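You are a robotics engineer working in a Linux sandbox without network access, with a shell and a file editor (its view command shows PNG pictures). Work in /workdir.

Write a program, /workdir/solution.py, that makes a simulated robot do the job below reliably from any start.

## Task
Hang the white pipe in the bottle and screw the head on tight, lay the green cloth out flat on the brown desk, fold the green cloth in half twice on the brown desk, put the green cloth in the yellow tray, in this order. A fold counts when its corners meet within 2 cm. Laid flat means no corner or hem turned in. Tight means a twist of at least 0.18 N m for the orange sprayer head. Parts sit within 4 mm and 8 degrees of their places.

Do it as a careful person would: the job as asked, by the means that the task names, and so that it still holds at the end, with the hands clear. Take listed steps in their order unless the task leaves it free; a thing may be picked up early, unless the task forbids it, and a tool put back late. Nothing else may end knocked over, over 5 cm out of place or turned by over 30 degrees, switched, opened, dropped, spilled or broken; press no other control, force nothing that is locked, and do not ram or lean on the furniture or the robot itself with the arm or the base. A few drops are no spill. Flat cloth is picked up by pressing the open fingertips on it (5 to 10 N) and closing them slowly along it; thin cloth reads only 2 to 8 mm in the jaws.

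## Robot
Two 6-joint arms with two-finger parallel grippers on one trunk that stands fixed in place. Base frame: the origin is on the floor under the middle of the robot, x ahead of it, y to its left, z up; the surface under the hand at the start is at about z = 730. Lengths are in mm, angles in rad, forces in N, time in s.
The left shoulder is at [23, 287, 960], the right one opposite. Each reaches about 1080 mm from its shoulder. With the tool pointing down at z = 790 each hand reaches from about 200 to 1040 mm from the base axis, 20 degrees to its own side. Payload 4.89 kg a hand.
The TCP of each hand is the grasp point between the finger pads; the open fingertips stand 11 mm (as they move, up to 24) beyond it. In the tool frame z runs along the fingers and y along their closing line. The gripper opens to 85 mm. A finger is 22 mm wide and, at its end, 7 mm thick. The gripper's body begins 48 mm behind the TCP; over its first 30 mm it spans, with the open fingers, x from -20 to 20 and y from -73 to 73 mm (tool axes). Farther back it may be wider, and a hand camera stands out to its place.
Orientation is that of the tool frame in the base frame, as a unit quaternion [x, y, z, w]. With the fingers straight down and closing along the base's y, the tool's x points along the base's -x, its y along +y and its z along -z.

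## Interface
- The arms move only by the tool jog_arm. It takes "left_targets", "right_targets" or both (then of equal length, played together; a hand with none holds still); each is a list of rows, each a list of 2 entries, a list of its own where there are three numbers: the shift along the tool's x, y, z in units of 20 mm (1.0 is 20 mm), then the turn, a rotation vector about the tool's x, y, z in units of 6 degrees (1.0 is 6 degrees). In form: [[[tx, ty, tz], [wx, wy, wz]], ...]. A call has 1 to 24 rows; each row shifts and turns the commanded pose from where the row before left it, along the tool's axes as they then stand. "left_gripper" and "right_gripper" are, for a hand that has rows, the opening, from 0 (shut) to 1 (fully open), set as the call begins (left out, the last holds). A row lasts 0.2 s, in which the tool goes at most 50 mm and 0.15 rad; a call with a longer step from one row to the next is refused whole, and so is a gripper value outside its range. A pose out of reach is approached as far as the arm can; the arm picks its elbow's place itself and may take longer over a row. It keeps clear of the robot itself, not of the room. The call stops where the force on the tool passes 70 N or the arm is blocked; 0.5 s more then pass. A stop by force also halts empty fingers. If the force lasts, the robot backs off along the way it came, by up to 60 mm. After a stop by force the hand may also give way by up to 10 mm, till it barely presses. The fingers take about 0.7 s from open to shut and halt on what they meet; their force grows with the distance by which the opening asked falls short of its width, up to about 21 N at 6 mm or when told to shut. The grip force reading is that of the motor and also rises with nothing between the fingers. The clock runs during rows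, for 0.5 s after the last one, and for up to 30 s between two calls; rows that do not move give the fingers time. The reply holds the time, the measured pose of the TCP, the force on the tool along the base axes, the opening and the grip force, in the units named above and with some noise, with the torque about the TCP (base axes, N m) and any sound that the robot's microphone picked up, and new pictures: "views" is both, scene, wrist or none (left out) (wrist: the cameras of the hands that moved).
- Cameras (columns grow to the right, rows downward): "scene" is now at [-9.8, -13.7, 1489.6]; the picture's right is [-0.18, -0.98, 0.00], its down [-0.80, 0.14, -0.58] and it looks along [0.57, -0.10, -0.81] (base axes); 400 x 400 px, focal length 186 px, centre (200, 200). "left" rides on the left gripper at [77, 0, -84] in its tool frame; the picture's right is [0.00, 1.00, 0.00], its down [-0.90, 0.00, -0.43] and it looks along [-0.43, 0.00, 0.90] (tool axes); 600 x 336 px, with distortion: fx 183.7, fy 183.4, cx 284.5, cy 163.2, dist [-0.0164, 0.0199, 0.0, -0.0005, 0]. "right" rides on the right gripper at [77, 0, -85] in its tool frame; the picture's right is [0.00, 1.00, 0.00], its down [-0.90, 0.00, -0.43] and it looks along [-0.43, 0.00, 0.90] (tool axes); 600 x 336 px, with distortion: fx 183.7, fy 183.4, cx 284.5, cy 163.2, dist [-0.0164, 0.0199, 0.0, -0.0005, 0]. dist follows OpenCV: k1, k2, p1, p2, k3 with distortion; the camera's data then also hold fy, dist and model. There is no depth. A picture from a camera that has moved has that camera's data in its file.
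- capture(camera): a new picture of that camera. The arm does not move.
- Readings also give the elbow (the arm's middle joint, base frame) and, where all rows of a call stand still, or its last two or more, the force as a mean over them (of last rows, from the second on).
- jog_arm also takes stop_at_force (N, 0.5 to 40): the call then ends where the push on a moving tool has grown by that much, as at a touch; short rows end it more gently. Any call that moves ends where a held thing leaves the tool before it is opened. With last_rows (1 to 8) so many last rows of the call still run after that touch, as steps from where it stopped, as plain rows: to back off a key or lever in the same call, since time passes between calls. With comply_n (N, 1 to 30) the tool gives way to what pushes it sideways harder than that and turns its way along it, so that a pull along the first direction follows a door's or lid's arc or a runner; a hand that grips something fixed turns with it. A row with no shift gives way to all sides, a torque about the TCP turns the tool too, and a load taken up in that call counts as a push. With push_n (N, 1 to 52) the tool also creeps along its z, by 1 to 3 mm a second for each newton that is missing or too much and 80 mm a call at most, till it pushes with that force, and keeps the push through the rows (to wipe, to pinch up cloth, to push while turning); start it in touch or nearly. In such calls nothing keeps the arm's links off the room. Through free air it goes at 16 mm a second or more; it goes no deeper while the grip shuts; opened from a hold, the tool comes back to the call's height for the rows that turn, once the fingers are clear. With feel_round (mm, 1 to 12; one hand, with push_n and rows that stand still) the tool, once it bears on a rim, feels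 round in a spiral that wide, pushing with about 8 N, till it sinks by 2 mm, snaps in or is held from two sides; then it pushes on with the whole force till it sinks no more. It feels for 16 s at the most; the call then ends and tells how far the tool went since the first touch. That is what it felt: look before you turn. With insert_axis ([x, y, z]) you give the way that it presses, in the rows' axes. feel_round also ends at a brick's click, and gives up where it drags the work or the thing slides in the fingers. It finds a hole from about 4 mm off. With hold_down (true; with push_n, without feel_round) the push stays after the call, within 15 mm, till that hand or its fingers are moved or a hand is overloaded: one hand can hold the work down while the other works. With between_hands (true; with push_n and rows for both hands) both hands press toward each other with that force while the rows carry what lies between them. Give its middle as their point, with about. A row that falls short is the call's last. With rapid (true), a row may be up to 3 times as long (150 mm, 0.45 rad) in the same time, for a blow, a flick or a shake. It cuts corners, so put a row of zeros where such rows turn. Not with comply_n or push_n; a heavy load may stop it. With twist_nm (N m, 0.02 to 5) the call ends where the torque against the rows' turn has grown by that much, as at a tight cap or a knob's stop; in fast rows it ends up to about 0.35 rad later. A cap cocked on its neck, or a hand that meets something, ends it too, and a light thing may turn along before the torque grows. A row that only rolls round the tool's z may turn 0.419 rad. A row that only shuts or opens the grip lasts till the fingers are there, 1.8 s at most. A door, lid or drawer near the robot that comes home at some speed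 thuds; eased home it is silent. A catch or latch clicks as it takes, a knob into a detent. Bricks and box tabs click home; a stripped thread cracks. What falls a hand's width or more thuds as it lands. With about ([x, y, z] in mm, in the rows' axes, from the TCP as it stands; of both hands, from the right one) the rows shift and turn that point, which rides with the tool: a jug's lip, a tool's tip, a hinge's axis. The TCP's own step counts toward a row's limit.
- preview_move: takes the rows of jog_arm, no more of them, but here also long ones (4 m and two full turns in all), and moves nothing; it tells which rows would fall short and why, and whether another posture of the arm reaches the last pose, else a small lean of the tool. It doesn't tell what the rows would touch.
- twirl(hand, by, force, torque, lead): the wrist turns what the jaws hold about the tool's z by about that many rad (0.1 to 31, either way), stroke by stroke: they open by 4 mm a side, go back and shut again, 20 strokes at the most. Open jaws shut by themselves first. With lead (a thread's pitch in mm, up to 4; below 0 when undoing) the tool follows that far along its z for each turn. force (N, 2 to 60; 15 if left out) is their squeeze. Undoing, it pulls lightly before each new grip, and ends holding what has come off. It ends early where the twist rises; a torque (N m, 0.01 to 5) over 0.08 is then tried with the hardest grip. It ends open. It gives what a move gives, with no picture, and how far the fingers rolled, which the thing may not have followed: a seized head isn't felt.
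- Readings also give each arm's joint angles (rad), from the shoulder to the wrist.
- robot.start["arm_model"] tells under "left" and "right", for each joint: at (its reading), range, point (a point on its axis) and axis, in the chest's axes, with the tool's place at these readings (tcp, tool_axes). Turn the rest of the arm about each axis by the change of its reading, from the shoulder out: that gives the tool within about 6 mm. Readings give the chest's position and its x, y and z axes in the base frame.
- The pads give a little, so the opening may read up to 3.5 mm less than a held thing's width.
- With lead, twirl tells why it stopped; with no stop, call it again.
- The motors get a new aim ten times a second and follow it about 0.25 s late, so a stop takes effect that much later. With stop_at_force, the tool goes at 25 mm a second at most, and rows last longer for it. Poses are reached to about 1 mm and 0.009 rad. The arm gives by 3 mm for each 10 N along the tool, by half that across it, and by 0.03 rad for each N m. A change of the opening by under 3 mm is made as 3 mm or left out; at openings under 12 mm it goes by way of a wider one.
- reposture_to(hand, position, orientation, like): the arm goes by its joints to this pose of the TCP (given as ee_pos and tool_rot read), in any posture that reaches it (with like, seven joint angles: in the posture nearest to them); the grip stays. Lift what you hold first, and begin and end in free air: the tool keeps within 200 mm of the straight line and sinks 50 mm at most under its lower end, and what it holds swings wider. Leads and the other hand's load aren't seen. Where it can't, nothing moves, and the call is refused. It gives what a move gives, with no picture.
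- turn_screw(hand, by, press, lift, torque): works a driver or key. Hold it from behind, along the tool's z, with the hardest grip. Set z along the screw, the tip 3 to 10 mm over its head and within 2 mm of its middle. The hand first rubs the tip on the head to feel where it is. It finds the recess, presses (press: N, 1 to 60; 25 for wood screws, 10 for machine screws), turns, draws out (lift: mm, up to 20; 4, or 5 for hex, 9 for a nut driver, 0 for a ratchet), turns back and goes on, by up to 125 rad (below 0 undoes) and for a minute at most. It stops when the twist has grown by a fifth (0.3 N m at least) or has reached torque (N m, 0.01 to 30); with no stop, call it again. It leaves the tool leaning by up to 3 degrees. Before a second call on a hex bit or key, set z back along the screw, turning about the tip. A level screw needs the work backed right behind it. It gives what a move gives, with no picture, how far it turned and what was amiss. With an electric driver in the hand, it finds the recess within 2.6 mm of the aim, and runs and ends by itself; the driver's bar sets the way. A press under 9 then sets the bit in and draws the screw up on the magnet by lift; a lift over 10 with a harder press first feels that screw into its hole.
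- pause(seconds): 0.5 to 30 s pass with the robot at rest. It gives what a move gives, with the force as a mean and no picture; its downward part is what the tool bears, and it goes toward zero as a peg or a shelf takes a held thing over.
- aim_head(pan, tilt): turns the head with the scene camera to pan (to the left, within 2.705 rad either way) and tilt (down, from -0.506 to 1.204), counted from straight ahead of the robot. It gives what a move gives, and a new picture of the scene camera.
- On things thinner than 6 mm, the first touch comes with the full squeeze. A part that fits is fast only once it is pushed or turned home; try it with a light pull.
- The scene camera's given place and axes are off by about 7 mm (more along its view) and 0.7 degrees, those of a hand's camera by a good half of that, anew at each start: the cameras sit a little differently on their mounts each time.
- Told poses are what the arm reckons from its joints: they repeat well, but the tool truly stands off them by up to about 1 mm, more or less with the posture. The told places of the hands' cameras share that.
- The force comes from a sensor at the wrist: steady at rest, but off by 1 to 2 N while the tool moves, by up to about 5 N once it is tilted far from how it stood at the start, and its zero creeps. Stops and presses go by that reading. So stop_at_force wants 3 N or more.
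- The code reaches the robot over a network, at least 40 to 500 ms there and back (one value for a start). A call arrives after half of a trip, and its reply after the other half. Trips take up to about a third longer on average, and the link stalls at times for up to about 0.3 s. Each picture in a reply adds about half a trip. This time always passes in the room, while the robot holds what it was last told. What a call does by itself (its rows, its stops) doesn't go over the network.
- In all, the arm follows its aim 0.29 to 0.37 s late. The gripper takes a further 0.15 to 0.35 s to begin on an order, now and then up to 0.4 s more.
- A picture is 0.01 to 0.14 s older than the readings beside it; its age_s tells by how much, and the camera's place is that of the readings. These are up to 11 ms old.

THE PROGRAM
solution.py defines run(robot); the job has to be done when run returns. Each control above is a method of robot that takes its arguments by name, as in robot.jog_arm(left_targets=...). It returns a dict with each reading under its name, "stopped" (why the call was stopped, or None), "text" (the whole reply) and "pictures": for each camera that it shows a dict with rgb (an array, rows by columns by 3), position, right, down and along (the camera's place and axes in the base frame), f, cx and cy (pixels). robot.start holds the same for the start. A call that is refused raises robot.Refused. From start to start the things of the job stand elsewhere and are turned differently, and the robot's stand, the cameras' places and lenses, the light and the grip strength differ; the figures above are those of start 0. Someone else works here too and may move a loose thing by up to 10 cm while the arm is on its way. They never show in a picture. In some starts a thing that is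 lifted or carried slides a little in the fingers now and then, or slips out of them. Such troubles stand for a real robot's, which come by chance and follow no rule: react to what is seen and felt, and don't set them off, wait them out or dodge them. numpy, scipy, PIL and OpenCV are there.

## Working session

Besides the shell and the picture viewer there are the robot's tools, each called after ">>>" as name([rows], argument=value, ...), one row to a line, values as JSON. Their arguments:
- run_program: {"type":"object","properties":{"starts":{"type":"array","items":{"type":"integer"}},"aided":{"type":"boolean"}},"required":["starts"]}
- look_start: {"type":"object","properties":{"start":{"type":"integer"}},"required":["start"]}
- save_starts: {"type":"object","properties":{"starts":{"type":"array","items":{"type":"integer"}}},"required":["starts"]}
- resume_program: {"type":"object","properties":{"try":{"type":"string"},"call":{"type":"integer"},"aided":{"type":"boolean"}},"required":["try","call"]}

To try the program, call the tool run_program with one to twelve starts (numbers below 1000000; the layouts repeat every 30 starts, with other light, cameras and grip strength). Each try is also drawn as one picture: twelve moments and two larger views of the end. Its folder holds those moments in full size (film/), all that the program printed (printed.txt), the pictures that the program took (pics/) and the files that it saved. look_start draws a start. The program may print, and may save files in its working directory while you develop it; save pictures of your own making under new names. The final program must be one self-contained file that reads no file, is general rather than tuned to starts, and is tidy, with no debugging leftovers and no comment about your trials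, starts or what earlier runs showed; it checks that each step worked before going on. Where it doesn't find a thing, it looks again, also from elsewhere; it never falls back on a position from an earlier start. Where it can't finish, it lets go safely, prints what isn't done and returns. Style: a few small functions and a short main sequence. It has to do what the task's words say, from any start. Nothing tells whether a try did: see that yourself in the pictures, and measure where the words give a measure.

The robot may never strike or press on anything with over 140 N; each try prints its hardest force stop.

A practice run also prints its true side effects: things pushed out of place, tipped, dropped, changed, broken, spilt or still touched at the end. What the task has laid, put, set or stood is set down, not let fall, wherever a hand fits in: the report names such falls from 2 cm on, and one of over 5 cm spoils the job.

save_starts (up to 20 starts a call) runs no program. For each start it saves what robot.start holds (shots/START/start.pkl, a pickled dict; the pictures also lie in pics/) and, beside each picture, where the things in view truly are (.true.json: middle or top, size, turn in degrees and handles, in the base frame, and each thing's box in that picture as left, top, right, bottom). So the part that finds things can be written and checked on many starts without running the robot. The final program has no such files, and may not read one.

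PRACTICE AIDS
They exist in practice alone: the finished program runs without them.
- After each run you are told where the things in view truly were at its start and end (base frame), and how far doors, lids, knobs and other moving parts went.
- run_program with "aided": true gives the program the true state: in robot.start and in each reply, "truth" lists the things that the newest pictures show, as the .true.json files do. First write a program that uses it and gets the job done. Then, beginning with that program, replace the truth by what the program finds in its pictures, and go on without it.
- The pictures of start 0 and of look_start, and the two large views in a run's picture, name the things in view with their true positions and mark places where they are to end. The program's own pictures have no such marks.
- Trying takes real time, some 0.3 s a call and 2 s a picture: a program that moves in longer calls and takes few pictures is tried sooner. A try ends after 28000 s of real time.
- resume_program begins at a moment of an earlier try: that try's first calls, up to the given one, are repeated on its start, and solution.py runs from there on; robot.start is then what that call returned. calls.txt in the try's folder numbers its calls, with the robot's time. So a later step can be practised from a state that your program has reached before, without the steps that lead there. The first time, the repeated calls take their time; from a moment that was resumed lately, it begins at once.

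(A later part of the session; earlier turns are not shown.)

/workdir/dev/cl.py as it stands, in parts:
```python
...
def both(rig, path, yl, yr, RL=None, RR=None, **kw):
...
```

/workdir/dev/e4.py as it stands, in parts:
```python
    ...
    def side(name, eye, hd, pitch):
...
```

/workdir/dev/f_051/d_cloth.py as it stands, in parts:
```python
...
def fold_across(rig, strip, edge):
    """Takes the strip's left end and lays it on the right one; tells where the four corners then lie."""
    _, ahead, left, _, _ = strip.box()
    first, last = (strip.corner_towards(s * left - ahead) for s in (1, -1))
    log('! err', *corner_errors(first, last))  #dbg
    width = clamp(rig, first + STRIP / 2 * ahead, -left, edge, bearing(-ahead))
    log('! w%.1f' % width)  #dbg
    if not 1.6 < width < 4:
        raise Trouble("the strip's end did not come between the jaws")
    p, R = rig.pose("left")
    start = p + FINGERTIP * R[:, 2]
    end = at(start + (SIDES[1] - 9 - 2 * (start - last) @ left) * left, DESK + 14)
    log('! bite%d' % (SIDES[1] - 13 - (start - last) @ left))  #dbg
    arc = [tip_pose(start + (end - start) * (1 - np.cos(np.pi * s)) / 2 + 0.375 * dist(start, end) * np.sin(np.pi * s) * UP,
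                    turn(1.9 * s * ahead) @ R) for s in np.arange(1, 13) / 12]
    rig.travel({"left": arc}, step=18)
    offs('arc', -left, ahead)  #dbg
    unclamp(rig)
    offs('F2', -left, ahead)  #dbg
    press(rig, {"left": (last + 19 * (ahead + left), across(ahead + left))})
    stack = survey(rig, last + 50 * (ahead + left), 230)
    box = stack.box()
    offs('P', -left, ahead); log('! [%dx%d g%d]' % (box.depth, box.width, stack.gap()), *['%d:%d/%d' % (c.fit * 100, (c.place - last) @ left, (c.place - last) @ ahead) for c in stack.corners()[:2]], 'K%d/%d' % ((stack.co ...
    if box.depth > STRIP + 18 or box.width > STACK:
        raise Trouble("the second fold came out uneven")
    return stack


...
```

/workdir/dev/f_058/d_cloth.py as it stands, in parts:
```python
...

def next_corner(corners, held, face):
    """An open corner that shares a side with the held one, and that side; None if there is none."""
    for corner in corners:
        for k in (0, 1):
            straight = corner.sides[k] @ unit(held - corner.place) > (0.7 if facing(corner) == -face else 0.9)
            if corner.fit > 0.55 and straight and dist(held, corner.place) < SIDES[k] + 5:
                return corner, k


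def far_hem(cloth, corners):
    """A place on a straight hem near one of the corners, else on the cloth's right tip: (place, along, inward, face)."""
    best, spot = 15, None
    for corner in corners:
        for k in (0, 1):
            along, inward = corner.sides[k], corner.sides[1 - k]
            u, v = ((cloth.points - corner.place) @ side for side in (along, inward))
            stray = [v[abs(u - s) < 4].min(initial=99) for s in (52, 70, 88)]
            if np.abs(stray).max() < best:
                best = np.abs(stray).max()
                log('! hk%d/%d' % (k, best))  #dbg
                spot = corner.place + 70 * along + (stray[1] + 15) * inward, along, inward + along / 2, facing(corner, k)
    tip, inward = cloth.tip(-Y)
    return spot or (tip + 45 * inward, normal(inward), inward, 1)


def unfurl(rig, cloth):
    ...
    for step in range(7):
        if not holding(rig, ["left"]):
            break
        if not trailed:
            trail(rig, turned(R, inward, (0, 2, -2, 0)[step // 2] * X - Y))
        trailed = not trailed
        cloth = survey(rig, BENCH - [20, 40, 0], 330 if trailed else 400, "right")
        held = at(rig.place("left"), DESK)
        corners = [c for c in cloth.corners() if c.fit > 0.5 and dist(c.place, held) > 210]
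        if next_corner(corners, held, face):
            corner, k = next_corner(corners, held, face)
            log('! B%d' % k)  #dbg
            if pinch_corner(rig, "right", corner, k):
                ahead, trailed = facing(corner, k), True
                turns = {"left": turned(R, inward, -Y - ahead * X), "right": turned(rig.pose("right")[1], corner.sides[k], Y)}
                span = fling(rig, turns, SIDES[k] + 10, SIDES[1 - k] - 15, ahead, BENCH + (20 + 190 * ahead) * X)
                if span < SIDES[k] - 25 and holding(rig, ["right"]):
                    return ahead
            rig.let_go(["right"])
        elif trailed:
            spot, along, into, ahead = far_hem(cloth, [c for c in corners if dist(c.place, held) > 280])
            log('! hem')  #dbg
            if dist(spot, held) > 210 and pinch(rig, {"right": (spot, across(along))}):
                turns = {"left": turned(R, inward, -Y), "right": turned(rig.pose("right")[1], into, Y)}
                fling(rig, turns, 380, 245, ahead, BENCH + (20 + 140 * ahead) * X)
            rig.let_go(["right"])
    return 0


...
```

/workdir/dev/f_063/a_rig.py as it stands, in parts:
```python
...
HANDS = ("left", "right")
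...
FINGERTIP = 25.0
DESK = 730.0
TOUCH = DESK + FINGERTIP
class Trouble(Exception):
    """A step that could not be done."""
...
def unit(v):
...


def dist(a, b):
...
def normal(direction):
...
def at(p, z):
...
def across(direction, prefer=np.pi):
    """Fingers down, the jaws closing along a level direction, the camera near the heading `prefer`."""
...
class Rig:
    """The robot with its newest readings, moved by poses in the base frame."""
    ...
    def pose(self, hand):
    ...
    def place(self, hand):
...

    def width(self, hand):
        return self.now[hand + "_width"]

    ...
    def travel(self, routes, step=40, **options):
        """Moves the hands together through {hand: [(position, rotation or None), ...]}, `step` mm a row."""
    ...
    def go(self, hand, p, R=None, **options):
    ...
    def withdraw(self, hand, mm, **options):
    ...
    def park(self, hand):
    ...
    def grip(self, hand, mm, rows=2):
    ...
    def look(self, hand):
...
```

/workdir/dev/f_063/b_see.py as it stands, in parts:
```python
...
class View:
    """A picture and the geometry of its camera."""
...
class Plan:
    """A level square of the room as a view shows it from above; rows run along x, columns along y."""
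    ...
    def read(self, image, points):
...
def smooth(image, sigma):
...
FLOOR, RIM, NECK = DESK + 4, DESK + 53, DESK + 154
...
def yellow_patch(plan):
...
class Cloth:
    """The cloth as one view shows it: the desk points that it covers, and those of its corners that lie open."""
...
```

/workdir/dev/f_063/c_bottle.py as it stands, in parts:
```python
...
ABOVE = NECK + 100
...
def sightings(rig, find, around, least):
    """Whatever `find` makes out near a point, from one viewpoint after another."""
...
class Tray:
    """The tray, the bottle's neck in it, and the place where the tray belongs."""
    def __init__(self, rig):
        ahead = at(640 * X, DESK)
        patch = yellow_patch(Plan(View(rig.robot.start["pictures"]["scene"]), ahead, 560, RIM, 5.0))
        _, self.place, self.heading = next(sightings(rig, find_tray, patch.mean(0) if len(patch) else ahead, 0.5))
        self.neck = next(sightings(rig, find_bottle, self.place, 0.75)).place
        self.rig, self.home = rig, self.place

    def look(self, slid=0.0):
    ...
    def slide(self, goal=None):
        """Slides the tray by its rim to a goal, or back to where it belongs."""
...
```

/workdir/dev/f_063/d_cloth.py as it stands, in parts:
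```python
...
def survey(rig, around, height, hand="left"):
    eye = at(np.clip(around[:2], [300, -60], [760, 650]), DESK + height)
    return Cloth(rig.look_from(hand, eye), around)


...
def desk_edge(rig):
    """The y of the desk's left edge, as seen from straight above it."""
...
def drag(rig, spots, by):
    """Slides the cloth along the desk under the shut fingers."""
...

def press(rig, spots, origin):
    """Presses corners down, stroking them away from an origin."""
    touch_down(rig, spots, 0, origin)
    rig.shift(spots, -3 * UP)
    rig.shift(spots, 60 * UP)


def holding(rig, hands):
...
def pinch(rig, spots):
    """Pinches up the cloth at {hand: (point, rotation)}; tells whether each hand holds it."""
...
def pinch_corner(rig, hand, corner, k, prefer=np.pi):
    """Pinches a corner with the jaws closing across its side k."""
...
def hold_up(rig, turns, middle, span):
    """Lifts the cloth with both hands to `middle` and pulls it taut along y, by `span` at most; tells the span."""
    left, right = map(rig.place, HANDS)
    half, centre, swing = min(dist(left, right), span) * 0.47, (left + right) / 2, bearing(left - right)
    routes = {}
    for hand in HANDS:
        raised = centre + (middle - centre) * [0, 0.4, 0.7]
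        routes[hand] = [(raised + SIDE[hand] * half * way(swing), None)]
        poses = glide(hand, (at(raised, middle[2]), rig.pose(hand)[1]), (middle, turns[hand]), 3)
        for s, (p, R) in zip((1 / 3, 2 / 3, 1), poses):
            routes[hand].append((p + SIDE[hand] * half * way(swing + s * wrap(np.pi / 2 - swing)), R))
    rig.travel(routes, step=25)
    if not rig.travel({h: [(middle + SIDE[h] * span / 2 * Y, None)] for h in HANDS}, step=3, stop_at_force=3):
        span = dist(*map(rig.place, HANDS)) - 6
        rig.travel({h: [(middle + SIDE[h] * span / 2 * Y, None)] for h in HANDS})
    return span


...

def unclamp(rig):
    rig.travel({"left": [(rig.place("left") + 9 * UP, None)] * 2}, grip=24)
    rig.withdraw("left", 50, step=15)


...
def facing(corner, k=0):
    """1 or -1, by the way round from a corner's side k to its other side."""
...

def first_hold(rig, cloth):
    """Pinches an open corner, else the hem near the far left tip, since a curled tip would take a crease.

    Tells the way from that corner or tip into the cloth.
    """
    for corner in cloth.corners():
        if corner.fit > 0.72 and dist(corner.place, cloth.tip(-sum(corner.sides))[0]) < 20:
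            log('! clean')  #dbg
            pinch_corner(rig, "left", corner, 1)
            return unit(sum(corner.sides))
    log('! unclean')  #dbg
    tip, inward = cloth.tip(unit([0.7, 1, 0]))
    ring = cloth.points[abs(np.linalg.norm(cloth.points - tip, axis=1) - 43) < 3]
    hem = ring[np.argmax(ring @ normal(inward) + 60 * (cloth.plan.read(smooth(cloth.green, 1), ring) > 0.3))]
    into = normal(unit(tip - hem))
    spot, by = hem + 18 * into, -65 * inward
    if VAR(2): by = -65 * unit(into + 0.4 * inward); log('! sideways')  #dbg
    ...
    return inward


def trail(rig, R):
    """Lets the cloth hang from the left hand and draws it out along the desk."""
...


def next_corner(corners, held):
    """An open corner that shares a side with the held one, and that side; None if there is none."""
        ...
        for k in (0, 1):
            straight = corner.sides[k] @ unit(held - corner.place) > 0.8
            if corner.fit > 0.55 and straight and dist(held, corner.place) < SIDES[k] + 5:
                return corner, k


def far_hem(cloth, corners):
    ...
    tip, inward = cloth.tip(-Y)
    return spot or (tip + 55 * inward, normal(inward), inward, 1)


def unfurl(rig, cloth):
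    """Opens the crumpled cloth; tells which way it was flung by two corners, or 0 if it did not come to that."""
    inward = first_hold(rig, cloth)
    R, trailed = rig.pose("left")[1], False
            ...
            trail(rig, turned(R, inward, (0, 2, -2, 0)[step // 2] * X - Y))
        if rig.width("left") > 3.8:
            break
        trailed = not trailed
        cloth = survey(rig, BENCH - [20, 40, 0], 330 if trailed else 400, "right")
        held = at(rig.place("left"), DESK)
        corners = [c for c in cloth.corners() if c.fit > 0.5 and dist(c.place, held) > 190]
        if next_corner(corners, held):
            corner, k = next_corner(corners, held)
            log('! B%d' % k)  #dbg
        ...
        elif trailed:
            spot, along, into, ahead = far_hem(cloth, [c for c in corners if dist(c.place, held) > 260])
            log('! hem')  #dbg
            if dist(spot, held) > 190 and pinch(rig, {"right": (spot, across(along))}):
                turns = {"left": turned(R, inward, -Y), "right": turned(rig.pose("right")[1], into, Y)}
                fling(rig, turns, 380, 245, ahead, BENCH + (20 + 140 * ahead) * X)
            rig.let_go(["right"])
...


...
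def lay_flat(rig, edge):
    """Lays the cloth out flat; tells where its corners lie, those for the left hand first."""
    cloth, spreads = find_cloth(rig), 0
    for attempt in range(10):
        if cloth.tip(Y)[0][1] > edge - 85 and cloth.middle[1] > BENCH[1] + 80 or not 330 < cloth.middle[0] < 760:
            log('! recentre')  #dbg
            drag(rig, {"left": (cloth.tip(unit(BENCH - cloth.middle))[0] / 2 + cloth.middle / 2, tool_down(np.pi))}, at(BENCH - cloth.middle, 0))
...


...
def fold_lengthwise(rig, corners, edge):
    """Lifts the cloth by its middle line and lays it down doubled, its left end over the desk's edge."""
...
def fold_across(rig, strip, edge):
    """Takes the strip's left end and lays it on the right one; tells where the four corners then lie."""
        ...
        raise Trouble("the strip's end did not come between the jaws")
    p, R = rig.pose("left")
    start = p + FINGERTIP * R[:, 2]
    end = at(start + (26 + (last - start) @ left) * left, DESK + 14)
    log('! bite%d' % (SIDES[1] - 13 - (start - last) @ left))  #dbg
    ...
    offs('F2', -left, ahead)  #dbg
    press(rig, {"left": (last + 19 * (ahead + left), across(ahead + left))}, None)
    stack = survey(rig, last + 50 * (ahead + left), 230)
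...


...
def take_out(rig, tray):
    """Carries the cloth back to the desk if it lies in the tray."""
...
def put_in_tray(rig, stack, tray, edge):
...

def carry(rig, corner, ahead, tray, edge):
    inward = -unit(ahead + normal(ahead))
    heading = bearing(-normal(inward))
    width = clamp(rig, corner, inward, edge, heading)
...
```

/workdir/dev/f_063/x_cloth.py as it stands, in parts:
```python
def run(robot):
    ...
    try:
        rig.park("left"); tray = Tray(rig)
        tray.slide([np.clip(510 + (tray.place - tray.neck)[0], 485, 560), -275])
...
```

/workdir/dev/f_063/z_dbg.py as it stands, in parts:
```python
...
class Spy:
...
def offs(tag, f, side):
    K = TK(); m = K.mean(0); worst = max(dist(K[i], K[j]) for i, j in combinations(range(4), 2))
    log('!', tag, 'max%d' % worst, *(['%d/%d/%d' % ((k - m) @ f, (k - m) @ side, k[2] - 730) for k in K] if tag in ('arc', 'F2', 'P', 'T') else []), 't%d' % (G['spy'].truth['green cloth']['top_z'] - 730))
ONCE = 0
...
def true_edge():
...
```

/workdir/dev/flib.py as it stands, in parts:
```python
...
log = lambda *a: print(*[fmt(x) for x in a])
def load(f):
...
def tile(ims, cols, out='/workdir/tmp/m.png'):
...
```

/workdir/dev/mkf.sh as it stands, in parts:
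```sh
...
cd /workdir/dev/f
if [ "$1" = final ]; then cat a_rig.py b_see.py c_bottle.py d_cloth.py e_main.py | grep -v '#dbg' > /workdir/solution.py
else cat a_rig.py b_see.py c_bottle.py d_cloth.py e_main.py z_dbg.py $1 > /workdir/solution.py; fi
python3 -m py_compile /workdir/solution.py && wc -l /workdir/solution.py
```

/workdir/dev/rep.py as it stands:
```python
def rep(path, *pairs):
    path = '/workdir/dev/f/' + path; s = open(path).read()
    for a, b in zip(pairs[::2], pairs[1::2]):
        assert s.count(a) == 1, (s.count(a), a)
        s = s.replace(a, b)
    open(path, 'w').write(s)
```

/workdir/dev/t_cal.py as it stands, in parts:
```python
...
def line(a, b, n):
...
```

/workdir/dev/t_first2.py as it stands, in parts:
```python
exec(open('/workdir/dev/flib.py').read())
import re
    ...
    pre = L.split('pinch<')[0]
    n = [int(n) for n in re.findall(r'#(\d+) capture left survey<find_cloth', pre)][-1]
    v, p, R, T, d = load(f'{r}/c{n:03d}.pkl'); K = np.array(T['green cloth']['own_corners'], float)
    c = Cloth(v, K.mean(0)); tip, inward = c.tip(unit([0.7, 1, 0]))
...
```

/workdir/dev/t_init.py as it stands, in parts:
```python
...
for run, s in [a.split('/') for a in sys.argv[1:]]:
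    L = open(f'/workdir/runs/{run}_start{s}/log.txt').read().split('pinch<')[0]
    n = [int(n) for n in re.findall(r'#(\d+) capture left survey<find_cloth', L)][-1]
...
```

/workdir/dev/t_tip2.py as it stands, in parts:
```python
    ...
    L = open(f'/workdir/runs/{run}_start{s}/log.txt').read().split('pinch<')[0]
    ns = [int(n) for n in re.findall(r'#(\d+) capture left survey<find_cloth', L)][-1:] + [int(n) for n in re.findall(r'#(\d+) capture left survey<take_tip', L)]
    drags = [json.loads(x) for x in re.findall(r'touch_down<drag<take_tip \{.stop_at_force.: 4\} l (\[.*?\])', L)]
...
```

```bash
cd /workdir/dev; cat > /tmp/e.py <<'E'
exec(open('/workdir/dev/rep.py').read())
s = open('/workdir/dev/f/d_cloth.py').read()
a, b = s.index('def first_hold'), s.index('def trail')
s = s[:a] + '''def hem_near(cloth, tip, inward):
    """A place just inside the hem, two fingers' widths from a tip, and the way into the cloth there."""
    ring = cloth.points[abs(np.linalg.norm(cloth.points - tip, axis=1) - 43) < 3]
    hem = ring[np.argmax(ring @ normal(inward) + 60 * (cloth.plan.read(smooth(cloth.green, 1), ring) > 0.3))]
    into = normal(unit(tip - hem))
    return hem + 18 * into, into


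def first_hold(rig, cloth):
    """Pinches an open corner, drawing one out if need be; tells the way into the cloth and how that corner faces."""
    corners = [c for c in cloth.corners() if c.fit > 0.72 and dist(c.place, cloth.tip(-sum(c.sides))[0]) < 20]
    log('! open' if corners else '! drag')  #dbg
    if not corners:
        tip, inward = cloth.tip(unit([0.7, 1, 0]))
        drag(rig, {"left": (tip + 6 * inward, across(inward))}, -75 * inward)
        cloth = survey(rig, tip - 37 * inward, 260)
        tip, inward = cloth.tip(-inward)
        corners = [c for c in cloth.corners() if c.fit > 0.55 and dist(c.place, tip) < 30]
    if corners:
        log('! clean')  #dbg
        pinch_corner(rig, "left", corners[0], 1)
        return unit(sum(corners[0].sides)), facing(corners[0])
    log('! unclean')  #dbg
    spot, into = hem_near(cloth, tip, inward)  # A pinch on a curled tip would crease it for good.
    pinch(rig, {"left": (spot, across(into))})
    return inward, 0


''' + s[b:]
open('/workdir/dev/f/d_cloth.py', 'w').write(s)
rep('d_cloth.py',
 'def next_corner(corners, held):', 'def next_corner(corners, held, face):',
 'unit(held - corner.place) > 0.8\n', 'unit(held - corner.place) > (0.7 if facing(corner) == -face else 0.9)\n',
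 'tip + 55 * inward', 'tip + 45 * inward',
 'inward = first_hold(rig, cloth)', 'inward, face = first_hold(rig, cloth)',
 '''        if rig.width("left") > 3.8:
            break
''', '',
 'dist(c.place, held) > 190]\n        if next_corner(corners, held):\n            corner, k = next_corner(corners, held)', 'dist(c.place, held) > 210]\n        if next_corner(corners, held, face):\n            corner, k = next_corner(corners, held, face)',
 'dist(c.place, held) > 260]', 'dist(c.place, held) > 280]',
 'if dist(spot, held) > 190 and', 'if dist(spot, held) > 210 and',
 'BENCH + (20 + 140 * ahead) * X', 'BENCH + (5 + 155 * ahead) * X',
 '''    eye = at(np.clip(around[:2], [300, -60], [760, 650]), DESK + height)''',
 '''    """Looks at the cloth from above, keeping the wrist clear of the shelf over the desk's far side."""
    eye = at(np.clip(around[:2], [300, -60], [640 if height > 300 else 760, 650]), DESK + height)''',
 'not 330 < cloth.middle[0] < 760', 'not 330 < cloth.middle[0] < 690',
 '''        raised = centre + (middle - centre) * [0, 0.4, 0.7]
''', '''        raised = centre + (middle - centre) * [0, 0.4, 0.7] - max(centre[0] - 740, 0) * X
''')
E
python3 /tmp/e.py; cat > t_hem2.py <<'E'
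exec(open('/workdir/dev/flib.py').read())
import re
ims = []
for run, s in [a.split('/') for a in sys.argv[1:]]:
    L = open(f'/workdir/runs/{run}_start{s}/log.txt').read().split('pinch<')[0]
    ns = [int(n) for n in re.findall(r'#(\d+) capture left survey<take_tip', L)]
    n0 = [int(n) for n in re.findall(r'#(\d+) capture left survey<find_cloth', L)][-1]
    v, p, R, T, d = load(f'/workdir/runs/{run}_start{s}/c{n0:03d}.pkl'); K = np.array(T['green cloth']['own_corners'], float)
    tip, inward = Cloth(v, K.mean(0)).tip(unit([0.7, 1, 0]))
    v, p, R, T, d = load(f'/workdir/runs/{run}_start{s}/c{ns[0]:03d}.pkl'); K = np.array(T['green cloth']['own_corners'], float)
    cl = Cloth(v, tip - 37 * inward); tip, inward = cl.tip(-inward); spot, into = hem_near(cl, tip, inward)
    c = tip + 50 * inward; S = 1.7
    P = Plan(v, c, 95, DESK + 2, 1 / S); im = P.rgb[::-1, ::-1]; im = np.ascontiguousarray(np.clip(im * 125 / np.median(im), 0, 255).astype(np.uint8))
    px = lambda q: (int(S * (95 - (q[1] - c[1]))), int(S * (95 - (q[0] - c[0]))))
    for i, k in enumerate(K): cv2.circle(im, px(k), 2, (255, 0, 0), -1); cv2.putText(im, '%d z%d' % (i, k[2] - DESK), px(k), 0, .35, (255, 255, 0))
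    for sg in (1, -1): cv2.line(im, px(spot + sg * 25 * into - 11 * normal(into)), px(spot + sg * 25 * into + 11 * normal(into)), (0, 0, 255), 2)
    cv2.putText(im, '%s L%d' % (s, int(s) % 30), (2, 12), 0, .45, (255, 255, 255)); ims.append(im)
tile(ims, 4)
E
python3 t_hem2.py 050/224 050/225 050/228 051/238 051/242 058/250 058/252 058/254
```

```text
(no output)
```

View /workdir/tmp/m.png

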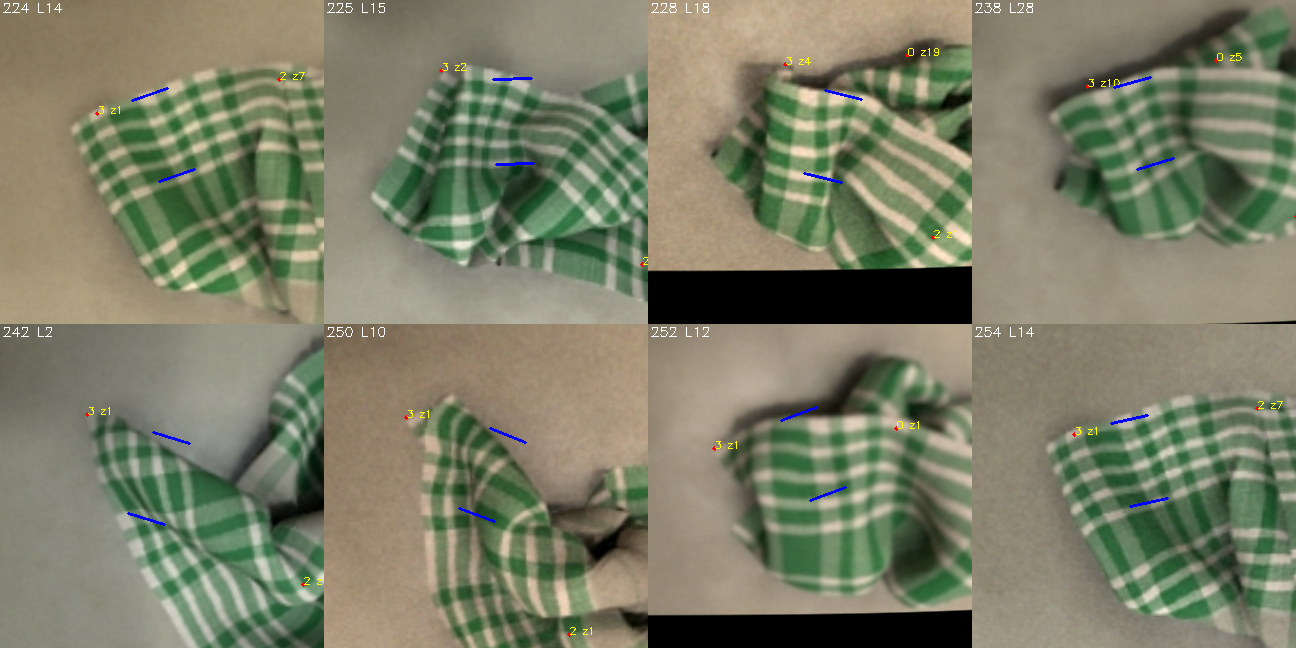

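```bash
cd /workdir/dev; cat > f/e_main.py <<'E'
# ---- The job

def clear_hands(rig, _tray=None):
    """Sets down what a hand still holds, and parks both."""
    for hand in HANDS:
        if holding(rig, [hand]):
            rig.go(hand, at(rig.place(hand), TOUCH + 10), step=10, stop_at_force=4)
        if rig.place(hand)[2] < ABOVE:
            rig.grip(hand, 50)
            rig.withdraw(hand, 50)
            rig.go(hand, at(rig.place(hand), ABOVE))
    for hand in HANDS:
        rig.park(hand)


def fetch_tray(rig, tray):
    """Slides the tray to where both hands reach the bottle and the cloth has room."""
    rig.park("left")
    tray.find()
    tray.slide([np.clip(510 + (tray.place - tray.neck)[0], 485, 560), -275])


def put_away_cloth(rig, tray):
    """Lays the cloth flat, folds it and puts it in the tray, beginning anew if a step goes wrong."""
    log('! t%d\n! /' % rig.now['t'])  #dbg
    edge = desk_edge(rig)
    log('! edge', edge - true_edge())  #dbg
    for attempts_left in (2, 1, 0):
        try:
            corners = lay_flat(rig, edge)
            log('! t%d\n! |' % rig.now['t'])  #dbg
            stack = fold_across(rig, fold_lengthwise(rig, corners, edge), edge)
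            return put_in_tray(rig, stack, tray, edge)
        except Trouble as trouble:
            log('! AGAIN', trouble)  #dbg
            if rig.now['t'] > 750: raise  #dbg
            if not attempts_left:
                raise
            clear_hands(rig)
            if tray.place[1] > -150:
                take_out(rig, tray)
            tray.slide([tray.place[0], -275])


def return_tray(_rig, tray):
    if tray.home is not None:
        tray.look()
        tray.slide()


def perform(rig, tray, steps):
    """Does the named steps in their order; at the first that fails, prints what is not done."""
    for n, step in enumerate(steps.values()):
        try:
            step(rig, tray)
        except (Trouble, rig.robot.Refused) as trouble:
            log('! TROUBLE', trouble)  #dbg
            print(f"Not done ({trouble}): {'; '.join(list(steps)[n:])}")
            return


def run(robot):
    robot = Spy(robot)  #dbg
    rig = Rig(robot)
    robot.rig = rig  #dbg
    tray = Tray(rig)
    perform(rig, tray, {"bring the tray into reach": fetch_tray,
                        "hang the pipe in the bottle": hang_pipe,
                        "screw the head on": screw_head,
                        "lay out, fold and put away the cloth": put_away_cloth})
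    perform(rig, tray, {"let go": clear_hands, "slide the tray back to its place": return_tray})
    perform(rig, tray, {"clear the hands": clear_hands})
    offs('END', X, Y); log('! t%d' % rig.now['t'])  #dbg


E
cat > /tmp/e.py <<'E'
exec(open('/workdir/dev/rep.py').read())
rep('c_bottle.py',
'''        ahead = at(640 * X, DESK)
        patch = yellow_patch(Plan(View(rig.robot.start["pictures"]["scene"]), ahead, 560, RIM, 5.0))
        _, self.place, self.heading = next(sightings(rig, find_tray, patch.mean(0) if len(patch) else ahead, 0.5))
        self.neck = next(sightings(rig, find_bottle, self.place, 0.75)).place
        self.rig, self.home = rig, self.place
''','''        self.rig = rig
        self.place = self.heading = self.neck = self.home = None

    def find(self):
        rig, ahead = self.rig, at(640 * X, DESK)
        patch = yellow_patch(Plan(View(rig.robot.start["pictures"]["scene"]), ahead, 560, RIM, 5.0))
        _, self.place, self.heading = next(sightings(rig, find_tray, patch.mean(0) if len(patch) else ahead, 0.5))
        self.neck = next(sightings(rig, find_bottle, self.place, 0.75)).place
        self.home = self.place
''')
rep('d_cloth.py',
'''    unclamp(rig)
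    rig.go("left", at(rig.place("left"), ABOVE + 20), over[1])
''','''    spot = rig.fingertips("left")
    unclamp(rig)
    offs('T0', X, Y)  #dbg
    rig.travel({"left": [(at(p, ABOVE + 20), over[1]) for p in (rig.place("left"), spot)]})
    press(rig, {"left": (spot, over[1])})
    rig.go("left", at(spot, ABOVE + 20))
''',
'def press(rig, spots, origin):\n    """Presses corners down, stroking them away from an origin."""', 'def press(rig, spots, origin=None):\n    """Presses corners down, stroking them away from an origin if there is one."""',
'across(ahead + left))}, None)', 'across(ahead + left))})',
'''    p, R = rig.pose("left")
    start = p + FINGERTIP * R[:, 2]
''', '''    start, R = rig.fingertips("left"), rig.pose("left")[1]
''',
'def carry(rig, corner, ahead, tray, edge):\n', 'def carry(rig, corner, ahead, tray, edge):\n    """Clamps the four corners together, lets the stack hang from them and lays it down in the tray."""\n',
'''    for attempt in range(10):
''', '''    for attempt in range(10):
        if rig.now['t'] > 900: raise Trouble('time')  #dbg
''')
rep('a_rig.py', '''    def width(self, hand):''', '''    def fingertips(self, hand):
        p, R = self.pose(hand)
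        return p + FINGERTIP * R[:, 2]

    def width(self, hand):''')
rep('z_dbg.py', "('arc', 'F2', 'P', 'T')", "('arc', 'F2', 'P', 'T', 'T0')")
rep('x_cloth.py', 'tray = Tray(rig)', 'tray = Tray(rig); tray.find()')
E
python3 /tmp/e.py; ./mkf.sh; cd /workdir/tmp; python3 ../dev/mock.py 2>&1 | tail -5; cat ../dev/mock.py | head -50
```

```text
1486 /workdir/solution.py
! s 
! > 
! w2.4
! slant0.00
lost sight of the cloth
exec(open('/workdir/dev/flib.py').read())
EDGE = 560
class Fake:
    """kinematic robot with a drawn plaid cloth"""
    Refused = ValueError
    def __init__(s):
        s.start = pickle.load(open('/workdir/shots/0/start.pkl', 'rb')); s.now = dict(s.start); s.cloth = (at([540, 170], 730), 0.05, 276, 314); s.held = 2.4
    def jog_arm(s, **kw):
        s.now = dict(s.now, stopped=None)
        for h in HANDS:
            rows = kw.get(h + '_targets')
            if not rows: continue
            assert len(rows) <= 24
            p, R = np.array(s.now[h + '_ee_pos'], float), Rot.from_quat(s.now[h + '_tool_rot']).as_matrix()
            for t, w in rows:
                k = 3 if kw.get('rapid') else 1
                assert np.linalg.norm(t) * 20 <= 50 * k and np.radians(np.linalg.norm(w) * 6) <= (0.419 if not any(w[:2]) else .15 * k), (t, w)
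                p = p + R @ t * 20; R = R @ turn(np.radians(w) * 6)
                if p[2] < 755 and R[2, 2] < -.99 and kw.get('stop_at_force'): p[2] = 755; s.now['stopped'] = 'touch'; break
                if not reachable(h, p, R): print('   unreachable', h, p, np.array(posture(h, p, R)), sys._getframe(3).f_code.co_name)
            s.now[h + '_ee_pos'], s.now[h + '_tool_rot'] = p, Rot.from_matrix(R).as_quat()
            if h + '_gripper' in kw:
                assert 0 <= kw[h + '_gripper'] <= 1; s.now[h + '_width'] = max(kw[h + '_gripper'] * 85, s.held)
        return s.now
    def capture(s, camera):
        p, R = np.array(s.now[camera + '_ee_pos']), Rot.from_quat(s.now[camera + '_tool_rot']).as_matrix()
        ax = np.array([[0, 1, 0], [-.903, 0, -.43], [-.43, 0, .903]]) @ R.T; eye = p + R @ CAMERA_AT
        v, u = np.indices((336, 600)); rays = np.stack([(u - 284.5) / 183.7, (v - 163) / 183.7, 0 * u + 1], -1) @ ax
        P = eye + rays * ((732 - eye[2]) / rays[..., 2:]); im = np.zeros((336, 600, 3)) + [150, 115, 80]; im[P[..., 1] > EDGE] = 150
        m, a, d, w = s.cloth; x, y = d / 2 - abs((P - m) @ way(a)), w / 2 - abs((P - m) @ normal(way(a)))
        if d > w: x, y = y, x
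        g = 0.7 * np.cos(2 * np.pi * (x - 15.5) / 16.3) * (x > 6) - np.cos(2 * np.pi * (y - 1.5) / 13.5); inside = (x > 0) & (y > 0)
        im[inside] = np.stack([75 - 15 * g, 100 + 0 * g, 60 - 12 * g], -1)[inside]
        return {'pictures': {camera: dict(rgb=(im + np.random.randn(336, 600, 3)).astype(np.uint8), position=eye, right=ax[0], down=ax[1], along=ax[2], f=183.7, cx=284.5, cy=163)}}
r = Fake(); rig = Rig(r); rig.camera_shift = {h: np.zeros(3) for h in HANDS}; r.truth = {}; G['spy'] = r
rig.park('left'); print('edge', desk_edge(rig))
cl = find_cloth(rig); print(cl.box(), open_side(cl))
print(unfurl(rig, cl)); rig.let_go(HANDS)
for d, w in ((314, 276), (276, 314)):
    r.cloth = (at([540, 170], 730), 0.05, d, w)
    corners = lay_flat(rig, EDGE); print(corners)
    r.cloth = (at([530, EDGE + 23 - 157], 730), 0.0, 138, 314)
    strip = fold_lengthwise(rig, corners, EDGE)
r.cloth = (at([530, EDGE + 23 - 314 + 62], 730), 0.0, 138, 124)
stack = fold_across(rig, strip, EDGE)
_sh = shove
def shove(rig, middle, ahead, pivot, angle, run):
    _sh(rig, middle, ahead, pivot, angle, run); Q = turn(-UP * angle); print('shove', middle, ahead, angle, run, rig.place('left'))
    r.cloth = (pivot + Q @ (r.cloth[0] - pivot) + run * Q @ ahead, r.cloth[1] - angle, 138, 124)
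class T:
```

>>> run_program(starts=[302,303,304,308,309,310,312,314,315,318,322,328], aided=true)

```text
start 302: the program ran to its end; ended at 942 s after 393 calls; force stops 0; side effects: none; picture: runs/064_start302/film.png
truly, at the start (base frame, mm): small bottle middle [401.0, -266.0, 809.0], turned 163.0 degrees; suction pipe middle [552.0, -256.0, 741.0], turned 163.0 degrees; orange sprayer head middle [446.0, -175.0, 764.0], turned 163.0 degrees; green cloth middle [540.0, 185.0, 749.0], its own corners [[590.0, 203.0, 732.0], [637.0, 119.0, 758.0], [498.0, 191.0, 731.0], [552.0, 293.0, 738.0]], 27% lying open; brown desk top [613.0, -45.0, 730.0], turned -90.0 degrees; round tray top [494.0, -237.0, 734.0], turned 163.0 degrees; yellow tray middle [494.0, -237.0, 756.0], turned 163.0 degrees
truly, at the end (base frame, mm): small bottle middle [401.0, -263.0, 809.0], turned 158.0 degrees; orange sprayer head middle [388.0, -254.0, 902.0], turned -33.0 degrees; green cloth middle [509.0, -238.0, 741.0], its own corners [[478.0, -154.0, 742.0], [474.0, -156.0, 741.0], [478.0, -149.0, 737.0], [474.0, -157.0, 735.0]], 26% lying open; brown desk top [613.0, -45.0, 730.0], turned -90.0 degrees; round tray top [494.0, -235.0, 734.0], turned 161.0 degrees; yellow tray middle [494.0, -235.0, 756.0], turned 161.0 degrees

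start 303: the program ran to its end; ended at 876 s after 350 calls; force stops 0; side effects: none; picture: runs/064_start303/film.png
truly, at the start (base frame, mm): small bottle middle [558.0, -317.0, 809.0], turned 136.0 degrees; suction pipe middle [698.0, -375.0, 741.0], turned 136.0 degrees; orange sprayer head middle [639.0, -255.0, 764.0], turned 136.0 degrees; green cloth middle [583.0, 212.0, 752.0], its own corners [[627.0, 196.0, 731.0], [616.0, 111.0, 741.0], [529.0, 259.0, 733.0], [650.0, 283.0, 731.0]], 23% lying open; brown desk top [663.0, -95.0, 730.0], turned -90.0 degrees; round tray top [654.0, -332.0, 734.0], turned 136.0 degrees; yellow tray middle [654.0, -332.0, 756.0], turned 136.0 degrees
truly, at the end (base frame, mm): small bottle middle [554.0, -316.0, 809.0], turned 132.0 degrees; suction pipe middle [554.0, -317.0, 823.0], turned -74.0 degrees; orange sprayer head middle [540.0, -309.0, 902.0], turned -29.0 degrees; green cloth middle [663.0, -342.0, 745.0], its own corners [[672.0, -252.0, 743.0], [667.0, -252.0, 743.0], [676.0, -249.0, 737.0], [672.0, -253.0, 735.0]], 23% lying open; brown desk top [663.0, -95.0, 730.0], turned -90.0 degrees; round tray top [651.0, -331.0, 734.0], turned 135.0 degrees
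Not done (the cloth did not land neatly in the tray): lay out, fold and put away the cloth

start 304: the program ran to its end; ended at 646 s after 303 calls; force stops 0; side effects: none; picture: runs/064_start304/film.png
truly, at the start (base frame, mm): small bottle middle [617.0, -131.0, 809.0], turned 142.0 degrees; suction pipe middle [762.0, -175.0, 741.0], turned 142.0 degrees; orange sprayer head middle [690.0, -62.0, 764.0], turned 142.0 degrees; green cloth middle [713.0, 280.0, 752.0], its own corners [[749.0, 276.0, 732.0], [725.0, 177.0, 756.0], [671.0, 238.0, 731.0], [751.0, 386.0, 732.0]], 20% lying open; brown desk top [713.0, 5.0, 730.0], turned -90.0 degrees; round tray top [714.0, -137.0, 734.0], turned 142.0 degrees; yellow tray middle [714.0, -137.0, 756.0], turned 142.0 degrees
truly, at the end (base frame, mm): small bottle middle [616.0, -131.0, 809.0], turned 142.0 degrees; suction pipe middle [616.0, -132.0, 823.0], turned -55.0 degrees; orange sprayer head middle [602.0, -125.0, 902.0], turned -25.0 degrees; green cloth middle [720.0, -151.0, 744.0], its own corners [[720.0, -57.0, 736.0], [713.0, -62.0, 735.0], [718.0, -60.0, 744.0], [710.0, -59.0, 743.0]], 23% lying open; brown desk top [713.0, 5.0, 730.0], turned -90.0 degrees; round tray top [713.0, -136.0, 734.0], turned 142.0 degrees

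start 308: the program ran to its end; ended at 632 s after 311 calls; force stops 0; side effects: none; picture: runs/064_start308/film.png
truly, at the start (base frame, mm): small bottle middle [666.0, -435.0, 809.0], turned -93.0 degrees; suction pipe middle [618.0, -291.0, 741.0], turned -93.0 degrees; orange sprayer head middle [567.0, -415.0, 764.0], turned -93.0 degrees; green cloth middle [707.0, 222.0, 753.0], its own corners [[738.0, 220.0, 731.0], [760.0, 141.0, 742.0], [659.0, 180.0, 755.0], [739.0, 330.0, 732.0]], 21% lying open; brown desk top [713.0, -45.0, 730.0], turned -90.0 degrees; round tray top [615.0, -352.0, 734.0], turned -93.0 degrees; yellow tray middle [615.0, -352.0, 756.0], turned -93.0 degrees
truly, at the end (base frame, mm): small bottle middle [666.0, -437.0, 809.0], turned -92.0 degrees; orange sprayer head middle [679.0, -446.0, 902.0], turned 144.0 degrees; green cloth middle [615.0, -331.0, 738.0], its own corners [[538.0, -397.0, 735.0], [553.0, -396.0, 735.0], [543.0, -399.0, 741.0], [542.0, -402.0, 740.0]], 26% lying open; brown desk top [713.0, -45.0, 730.0], turned -90.0 degrees; round tray top [617.0, -354.0, 734.0], turned -92.0 degrees

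start 309: the program ran to its end; ended at 603 s after 290 calls; force stops 0; side effects: none; picture: runs/064_start309/film.png
truly, at the start (base frame, mm): small bottle middle [610.0, -424.0, 809.0], turned 165.0 degrees; suction pipe middle [761.0, -407.0, 741.0], turned 165.0 degrees; orange sprayer head middle [651.0, -331.0, 764.0], turned 165.0 degrees; green cloth middle [602.0, 219.0, 749.0], its own corners [[633.0, 225.0, 731.0], [660.0, 147.0, 740.0], [547.0, 193.0, 748.0], [613.0, 328.0, 731.0]], 22% lying open; brown desk top [613.0, -45.0, 730.0], turned -90.0 degrees; round tray top [702.0, -391.0, 734.0], turned 165.0 degrees; yellow tray middle [702.0, -391.0, 756.0], turned 165.0 degrees
truly, at the end (base frame, mm): small bottle middle [608.0, -425.0, 809.0], turned 163.0 degrees; suction pipe middle [608.0, -426.0, 823.0], turned -67.0 degrees; orange sprayer head middle [595.0, -417.0, 902.0], turned -31.0 degrees; green cloth middle [728.0, -402.0, 738.0], its own corners [[685.0, -314.0, 740.0], [688.0, -317.0, 745.0], [686.0, -314.0, 735.0], [691.0, -311.0, 736.0]], 26% lying open; brown desk top [613.0, -45.0, 730.0], turned -90.0 degrees; round tray top [700.0, -389.0, 734.0], turned 166.0 degrees

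start 310: the program ran to its end; ended at 923 s after 433 calls; force stops 1, the hardest at 70 N; side effects: none; picture: runs/064_start310/film.png
truly, at the start (base frame, mm): small bottle middle [441.0, -398.0, 809.0], turned 150.0 degrees; suction pipe middle [590.0, -422.0, 741.0], turned 150.0 degrees; orange sprayer head middle [504.0, -319.0, 764.0], turned 150.0 degrees; green cloth middle [635.0, 299.0, 753.0], its own corners [[689.0, 287.0, 731.0], [678.0, 207.0, 761.0], [588.0, 330.0, 731.0], [693.0, 386.0, 735.0]], 25% lying open; brown desk top [663.0, 5.0, 730.0], turned -90.0 degrees; round tray top [537.0, -390.0, 734.0], turned 150.0 degrees; yellow tray middle [537.0, -390.0, 756.0], turned 150.0 degrees
truly, at the end (base frame, mm): small bottle middle [443.0, -397.0, 809.0], turned 151.0 degrees; suction pipe middle [443.0, -396.0, 823.0], turned -65.0 degrees; orange sprayer head middle [429.0, -389.0, 902.0], turned -29.0 degrees; green cloth middle [557.0, -405.0, 742.0], its own corners [[543.0, -314.0, 742.0], [538.0, -312.0, 737.0], [544.0, -305.0, 736.0], [538.0, -312.0, 735.0]], 25% lying open; brown desk top [663.0, 5.0, 730.0], turned -90.0 degrees; round tray top [538.0, -389.0, 734.0], turned 150.0 degrees

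start 312: the program ran to its end; ended at 1007 s after 433 calls; force stops 0; side effects: none; picture: runs/064_start312/film.png
truly, at the start (base frame, mm): small bottle middle [555.0, -285.0, 809.0], turned 81.0 degrees; suction pipe middle [586.0, -434.0, 741.0], turned 81.0 degrees; orange sprayer head middle [651.0, -317.0, 764.0], turned 81.0 degrees; green cloth middle [639.0, 293.0, 754.0], its own corners [[671.0, 287.0, 731.0], [678.0, 211.0, 742.0], [621.0, 201.0, 736.0], [672.0, 389.0, 736.0]], 20% lying open; brown desk top [713.0, -45.0, 730.0], turned -90.0 degrees; round tray top [597.0, -373.0, 734.0], turned 81.0 degrees; yellow tray middle [597.0, -373.0, 756.0], turned 81.0 degrees
truly, at the end (base frame, mm): small bottle middle [560.0, -286.0, 809.0], turned 78.0 degrees; orange sprayer head middle [545.0, -289.0, 902.0], turned 13.0 degrees; green cloth middle [547.0, 402.0, 747.0], its own corners [[445.0, 431.0, 731.0], [542.0, 338.0, 731.0], [581.0, 332.0, 731.0], [517.0, 332.0, 757.0]], 26% lying open; brown desk top [713.0, -45.0, 730.0], turned -90.0 degrees; round tray top [599.0, -374.0, 734.0], turned 79.0 degrees
Not done (time): lay out, fold and put away the cloth

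start 314: the program ran to its end; ended at 853 s after 393 calls; force stops 0; side effects: none; picture: runs/064_start314/film.png
truly, at the start (base frame, mm): small bottle middle [813.0, -188.0, 809.0], turned 10.0 degrees; suction pipe middle [682.0, -265.0, 741.0], turned 10.0 degrees; orange sprayer head middle [814.0, -289.0, 764.0], turned 10.0 degrees; green cloth middle [648.0, 342.0, 751.0], its own corners [[664.0, 322.0, 731.0], [677.0, 253.0, 740.0], [669.0, 350.0, 776.0], [697.0, 434.0, 731.0]], 23% lying open; brown desk top [713.0, 5.0, 730.0], turned -90.0 degrees; round tray top [743.0, -255.0, 734.0], turned 10.0 degrees
truly, at the end (base frame, mm): small bottle middle [813.0, -190.0, 809.0], turned 15.0 degrees; orange sprayer head middle [828.0, -194.0, 902.0], turned 165.0 degrees; green cloth middle [721.0, -258.0, 743.0], its own corners [[790.0, -321.0, 735.0], [788.0, -310.0, 745.0], [797.0, -318.0, 735.0], [771.0, -294.0, 737.0]], 25% lying open; brown desk top [713.0, 5.0, 730.0], turned -90.0 degrees; round tray top [741.0, -258.0, 734.0], turned 10.0 degrees

start 315: the program ran to its end; ended at 621 s after 299 calls; force stops 0; side effects: none; picture: runs/064_start315/film.png
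truly, at the start (base frame, mm): small bottle middle [771.0, -363.0, 809.0], turned -34.0 degrees; suction pipe middle [623.0, -328.0, 741.0], turned -34.0 degrees; orange sprayer head middle [702.0, -437.0, 764.0], turned -34.0 degrees; green cloth middle [657.0, 351.0, 756.0], its own corners [[699.0, 347.0, 740.0], [696.0, 268.0, 737.0], [587.0, 325.0, 821.0], [729.0, 423.0, 732.0]], 20% lying open; brown desk top [713.0, 5.0, 730.0], turned -90.0 degrees; round tray top [674.0, -363.0, 734.0], turned -34.0 degrees; yellow tray middle [674.0, -363.0, 756.0], turned -34.0 degrees
truly, at the end (base frame, mm): small bottle middle [767.0, -364.0, 809.0], turned -35.0 degrees; orange sprayer head middle [781.0, -371.0, 902.0], turned 151.0 degrees; green cloth middle [643.0, -354.0, 738.0], its own corners [[668.0, -452.0, 743.0], [666.0, -447.0, 744.0], [665.0, -447.0, 735.0], [664.0, -450.0, 738.0]], 27% lying open; brown desk top [713.0, 5.0, 730.0], turned -90.0 degrees; round tray top [671.0, -362.0, 734.0], turned -34.0 degrees

start 318: the program ran to its end; ended at 1068 s after 454 calls; force stops 1, the hardest at 70 N; side effects: none; picture: runs/064_start318/film.png
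truly, at the start (base frame, mm): small bottle middle [649.0, -154.0, 809.0], turned 137.0 degrees; suction pipe middle [789.0, -211.0, 741.0], turned 137.0 degrees; orange sprayer head middle [728.0, -92.0, 764.0], turned 137.0 degrees; green cloth middle [617.0, 284.0, 753.0], its own corners [[675.0, 263.0, 750.0], [654.0, 193.0, 740.0], [570.0, 248.0, 731.0], [677.0, 356.0, 744.0]], 19% lying open; brown desk top [713.0, 5.0, 730.0], turned -90.0 degrees; round tray top [745.0, -169.0, 734.0], turned 137.0 degrees; yellow tray middle [745.0, -169.0, 756.0], turned 137.0 degrees
truly, at the end (base frame, mm): small bottle middle [646.0, -156.0, 809.0], turned 135.0 degrees; suction pipe middle [645.0, -157.0, 823.0], turned -68.0 degrees; orange sprayer head middle [632.0, -149.0, 902.0], turned -28.0 degrees; green cloth middle [761.0, -189.0, 738.0], its own corners [[767.0, -90.0, 738.0], [764.0, -96.0, 744.0], [766.0, -90.0, 735.0], [768.0, -87.0, 737.0]], 26% lying open; brown desk top [713.0, 5.0, 730.0], turned -90.0 degrees

start 322: the program ran to its end; ended at 757 s after 311 calls; force stops 0; side effects: none; picture: runs/064_start322/film.png
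truly, at the start (base frame, mm): small bottle middle [599.0, -270.0, 809.0], turned 2.0 degrees; suction pipe middle [460.0, -330.0, 741.0], turned 2.0 degrees; orange sprayer head middle [588.0, -370.0, 764.0], turned 2.0 degrees; green cloth middle [502.0, 240.0, 752.0], its own corners [[529.0, 237.0, 731.0], [565.0, 159.0, 745.0], [462.0, 174.0, 771.0], [521.0, 348.0, 731.0]], 22% lying open; brown desk top [613.0, -45.0, 730.0], turned -90.0 degrees; round tray top [521.0, -328.0, 734.0], turned 2.0 degrees; yellow tray middle [521.0, -328.0, 756.0], turned 2.0 degrees
truly, at the end (base frame, mm): small bottle middle [593.0, -268.0, 809.0], turned 4.0 degrees; suction pipe middle [592.0, -268.0, 823.0], turned -63.0 degrees; orange sprayer head middle [608.0, -274.0, 902.0], turned 159.0 degrees; green cloth middle [484.0, -333.0, 738.0], its own corners [[551.0, -402.0, 744.0], [550.0, -399.0, 745.0], [558.0, -405.0, 735.0], [555.0, -406.0, 736.0]], 26% lying open; brown desk top [613.0, -45.0, 730.0], turned -90.0 degrees; round tray top [518.0, -326.0, 734.0], turned 3.0 degrees; yellow tray middle [518.0, -326.0, 756.0], turned 3.0 degrees

start 328: the program ran to its end; ended at 1084 s after 498 calls; force stops 1, the hardest at 70 N; side effects: none; picture: runs/064_start328/film.png
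truly, at the start (base frame, mm): small bottle middle [531.0, -231.0, 809.0], turned 96.0 degrees; suction pipe middle [600.0, -365.0, 741.0], turned 96.0 degrees; orange sprayer head middle [633.0, -235.0, 764.0], turned 96.0 degrees; green cloth middle [624.0, 182.0, 755.0], its own corners [[667.0, 183.0, 735.0], [684.0, 107.0, 739.0], [577.0, 127.0, 801.0], [651.0, 282.0, 740.0]], 20% lying open; brown desk top [713.0, -95.0, 730.0], turned -90.0 degrees; round tray top [595.0, -304.0, 734.0], turned 96.0 degrees; yellow tray middle [595.0, -304.0, 756.0], turned 96.0 degrees
truly, at the end (base frame, mm): small bottle middle [533.0, -228.0, 809.0], turned 100.0 degrees; suction pipe middle [533.0, -228.0, 823.0], turned -51.0 degrees; orange sprayer head middle [548.0, -232.0, 902.0], turned 164.0 degrees; green cloth middle [435.0, 182.0, 736.0], its own corners [[592.0, 70.0, 731.0], [356.0, 27.0, 731.0], [330.0, 267.0, 731.0], [471.0, 170.0, 737.0]], 64% lying open; brown desk top [713.0, -95.0, 730.0], turned -90.0 degrees; round tray top [596.0, -302.0, 734.0], turned 96.0 degrees; yellow tray middle [596.0, -302.0, 756.0], turned 96.0 degrees
Not done (time): lay out, fold and put away the cloth
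```

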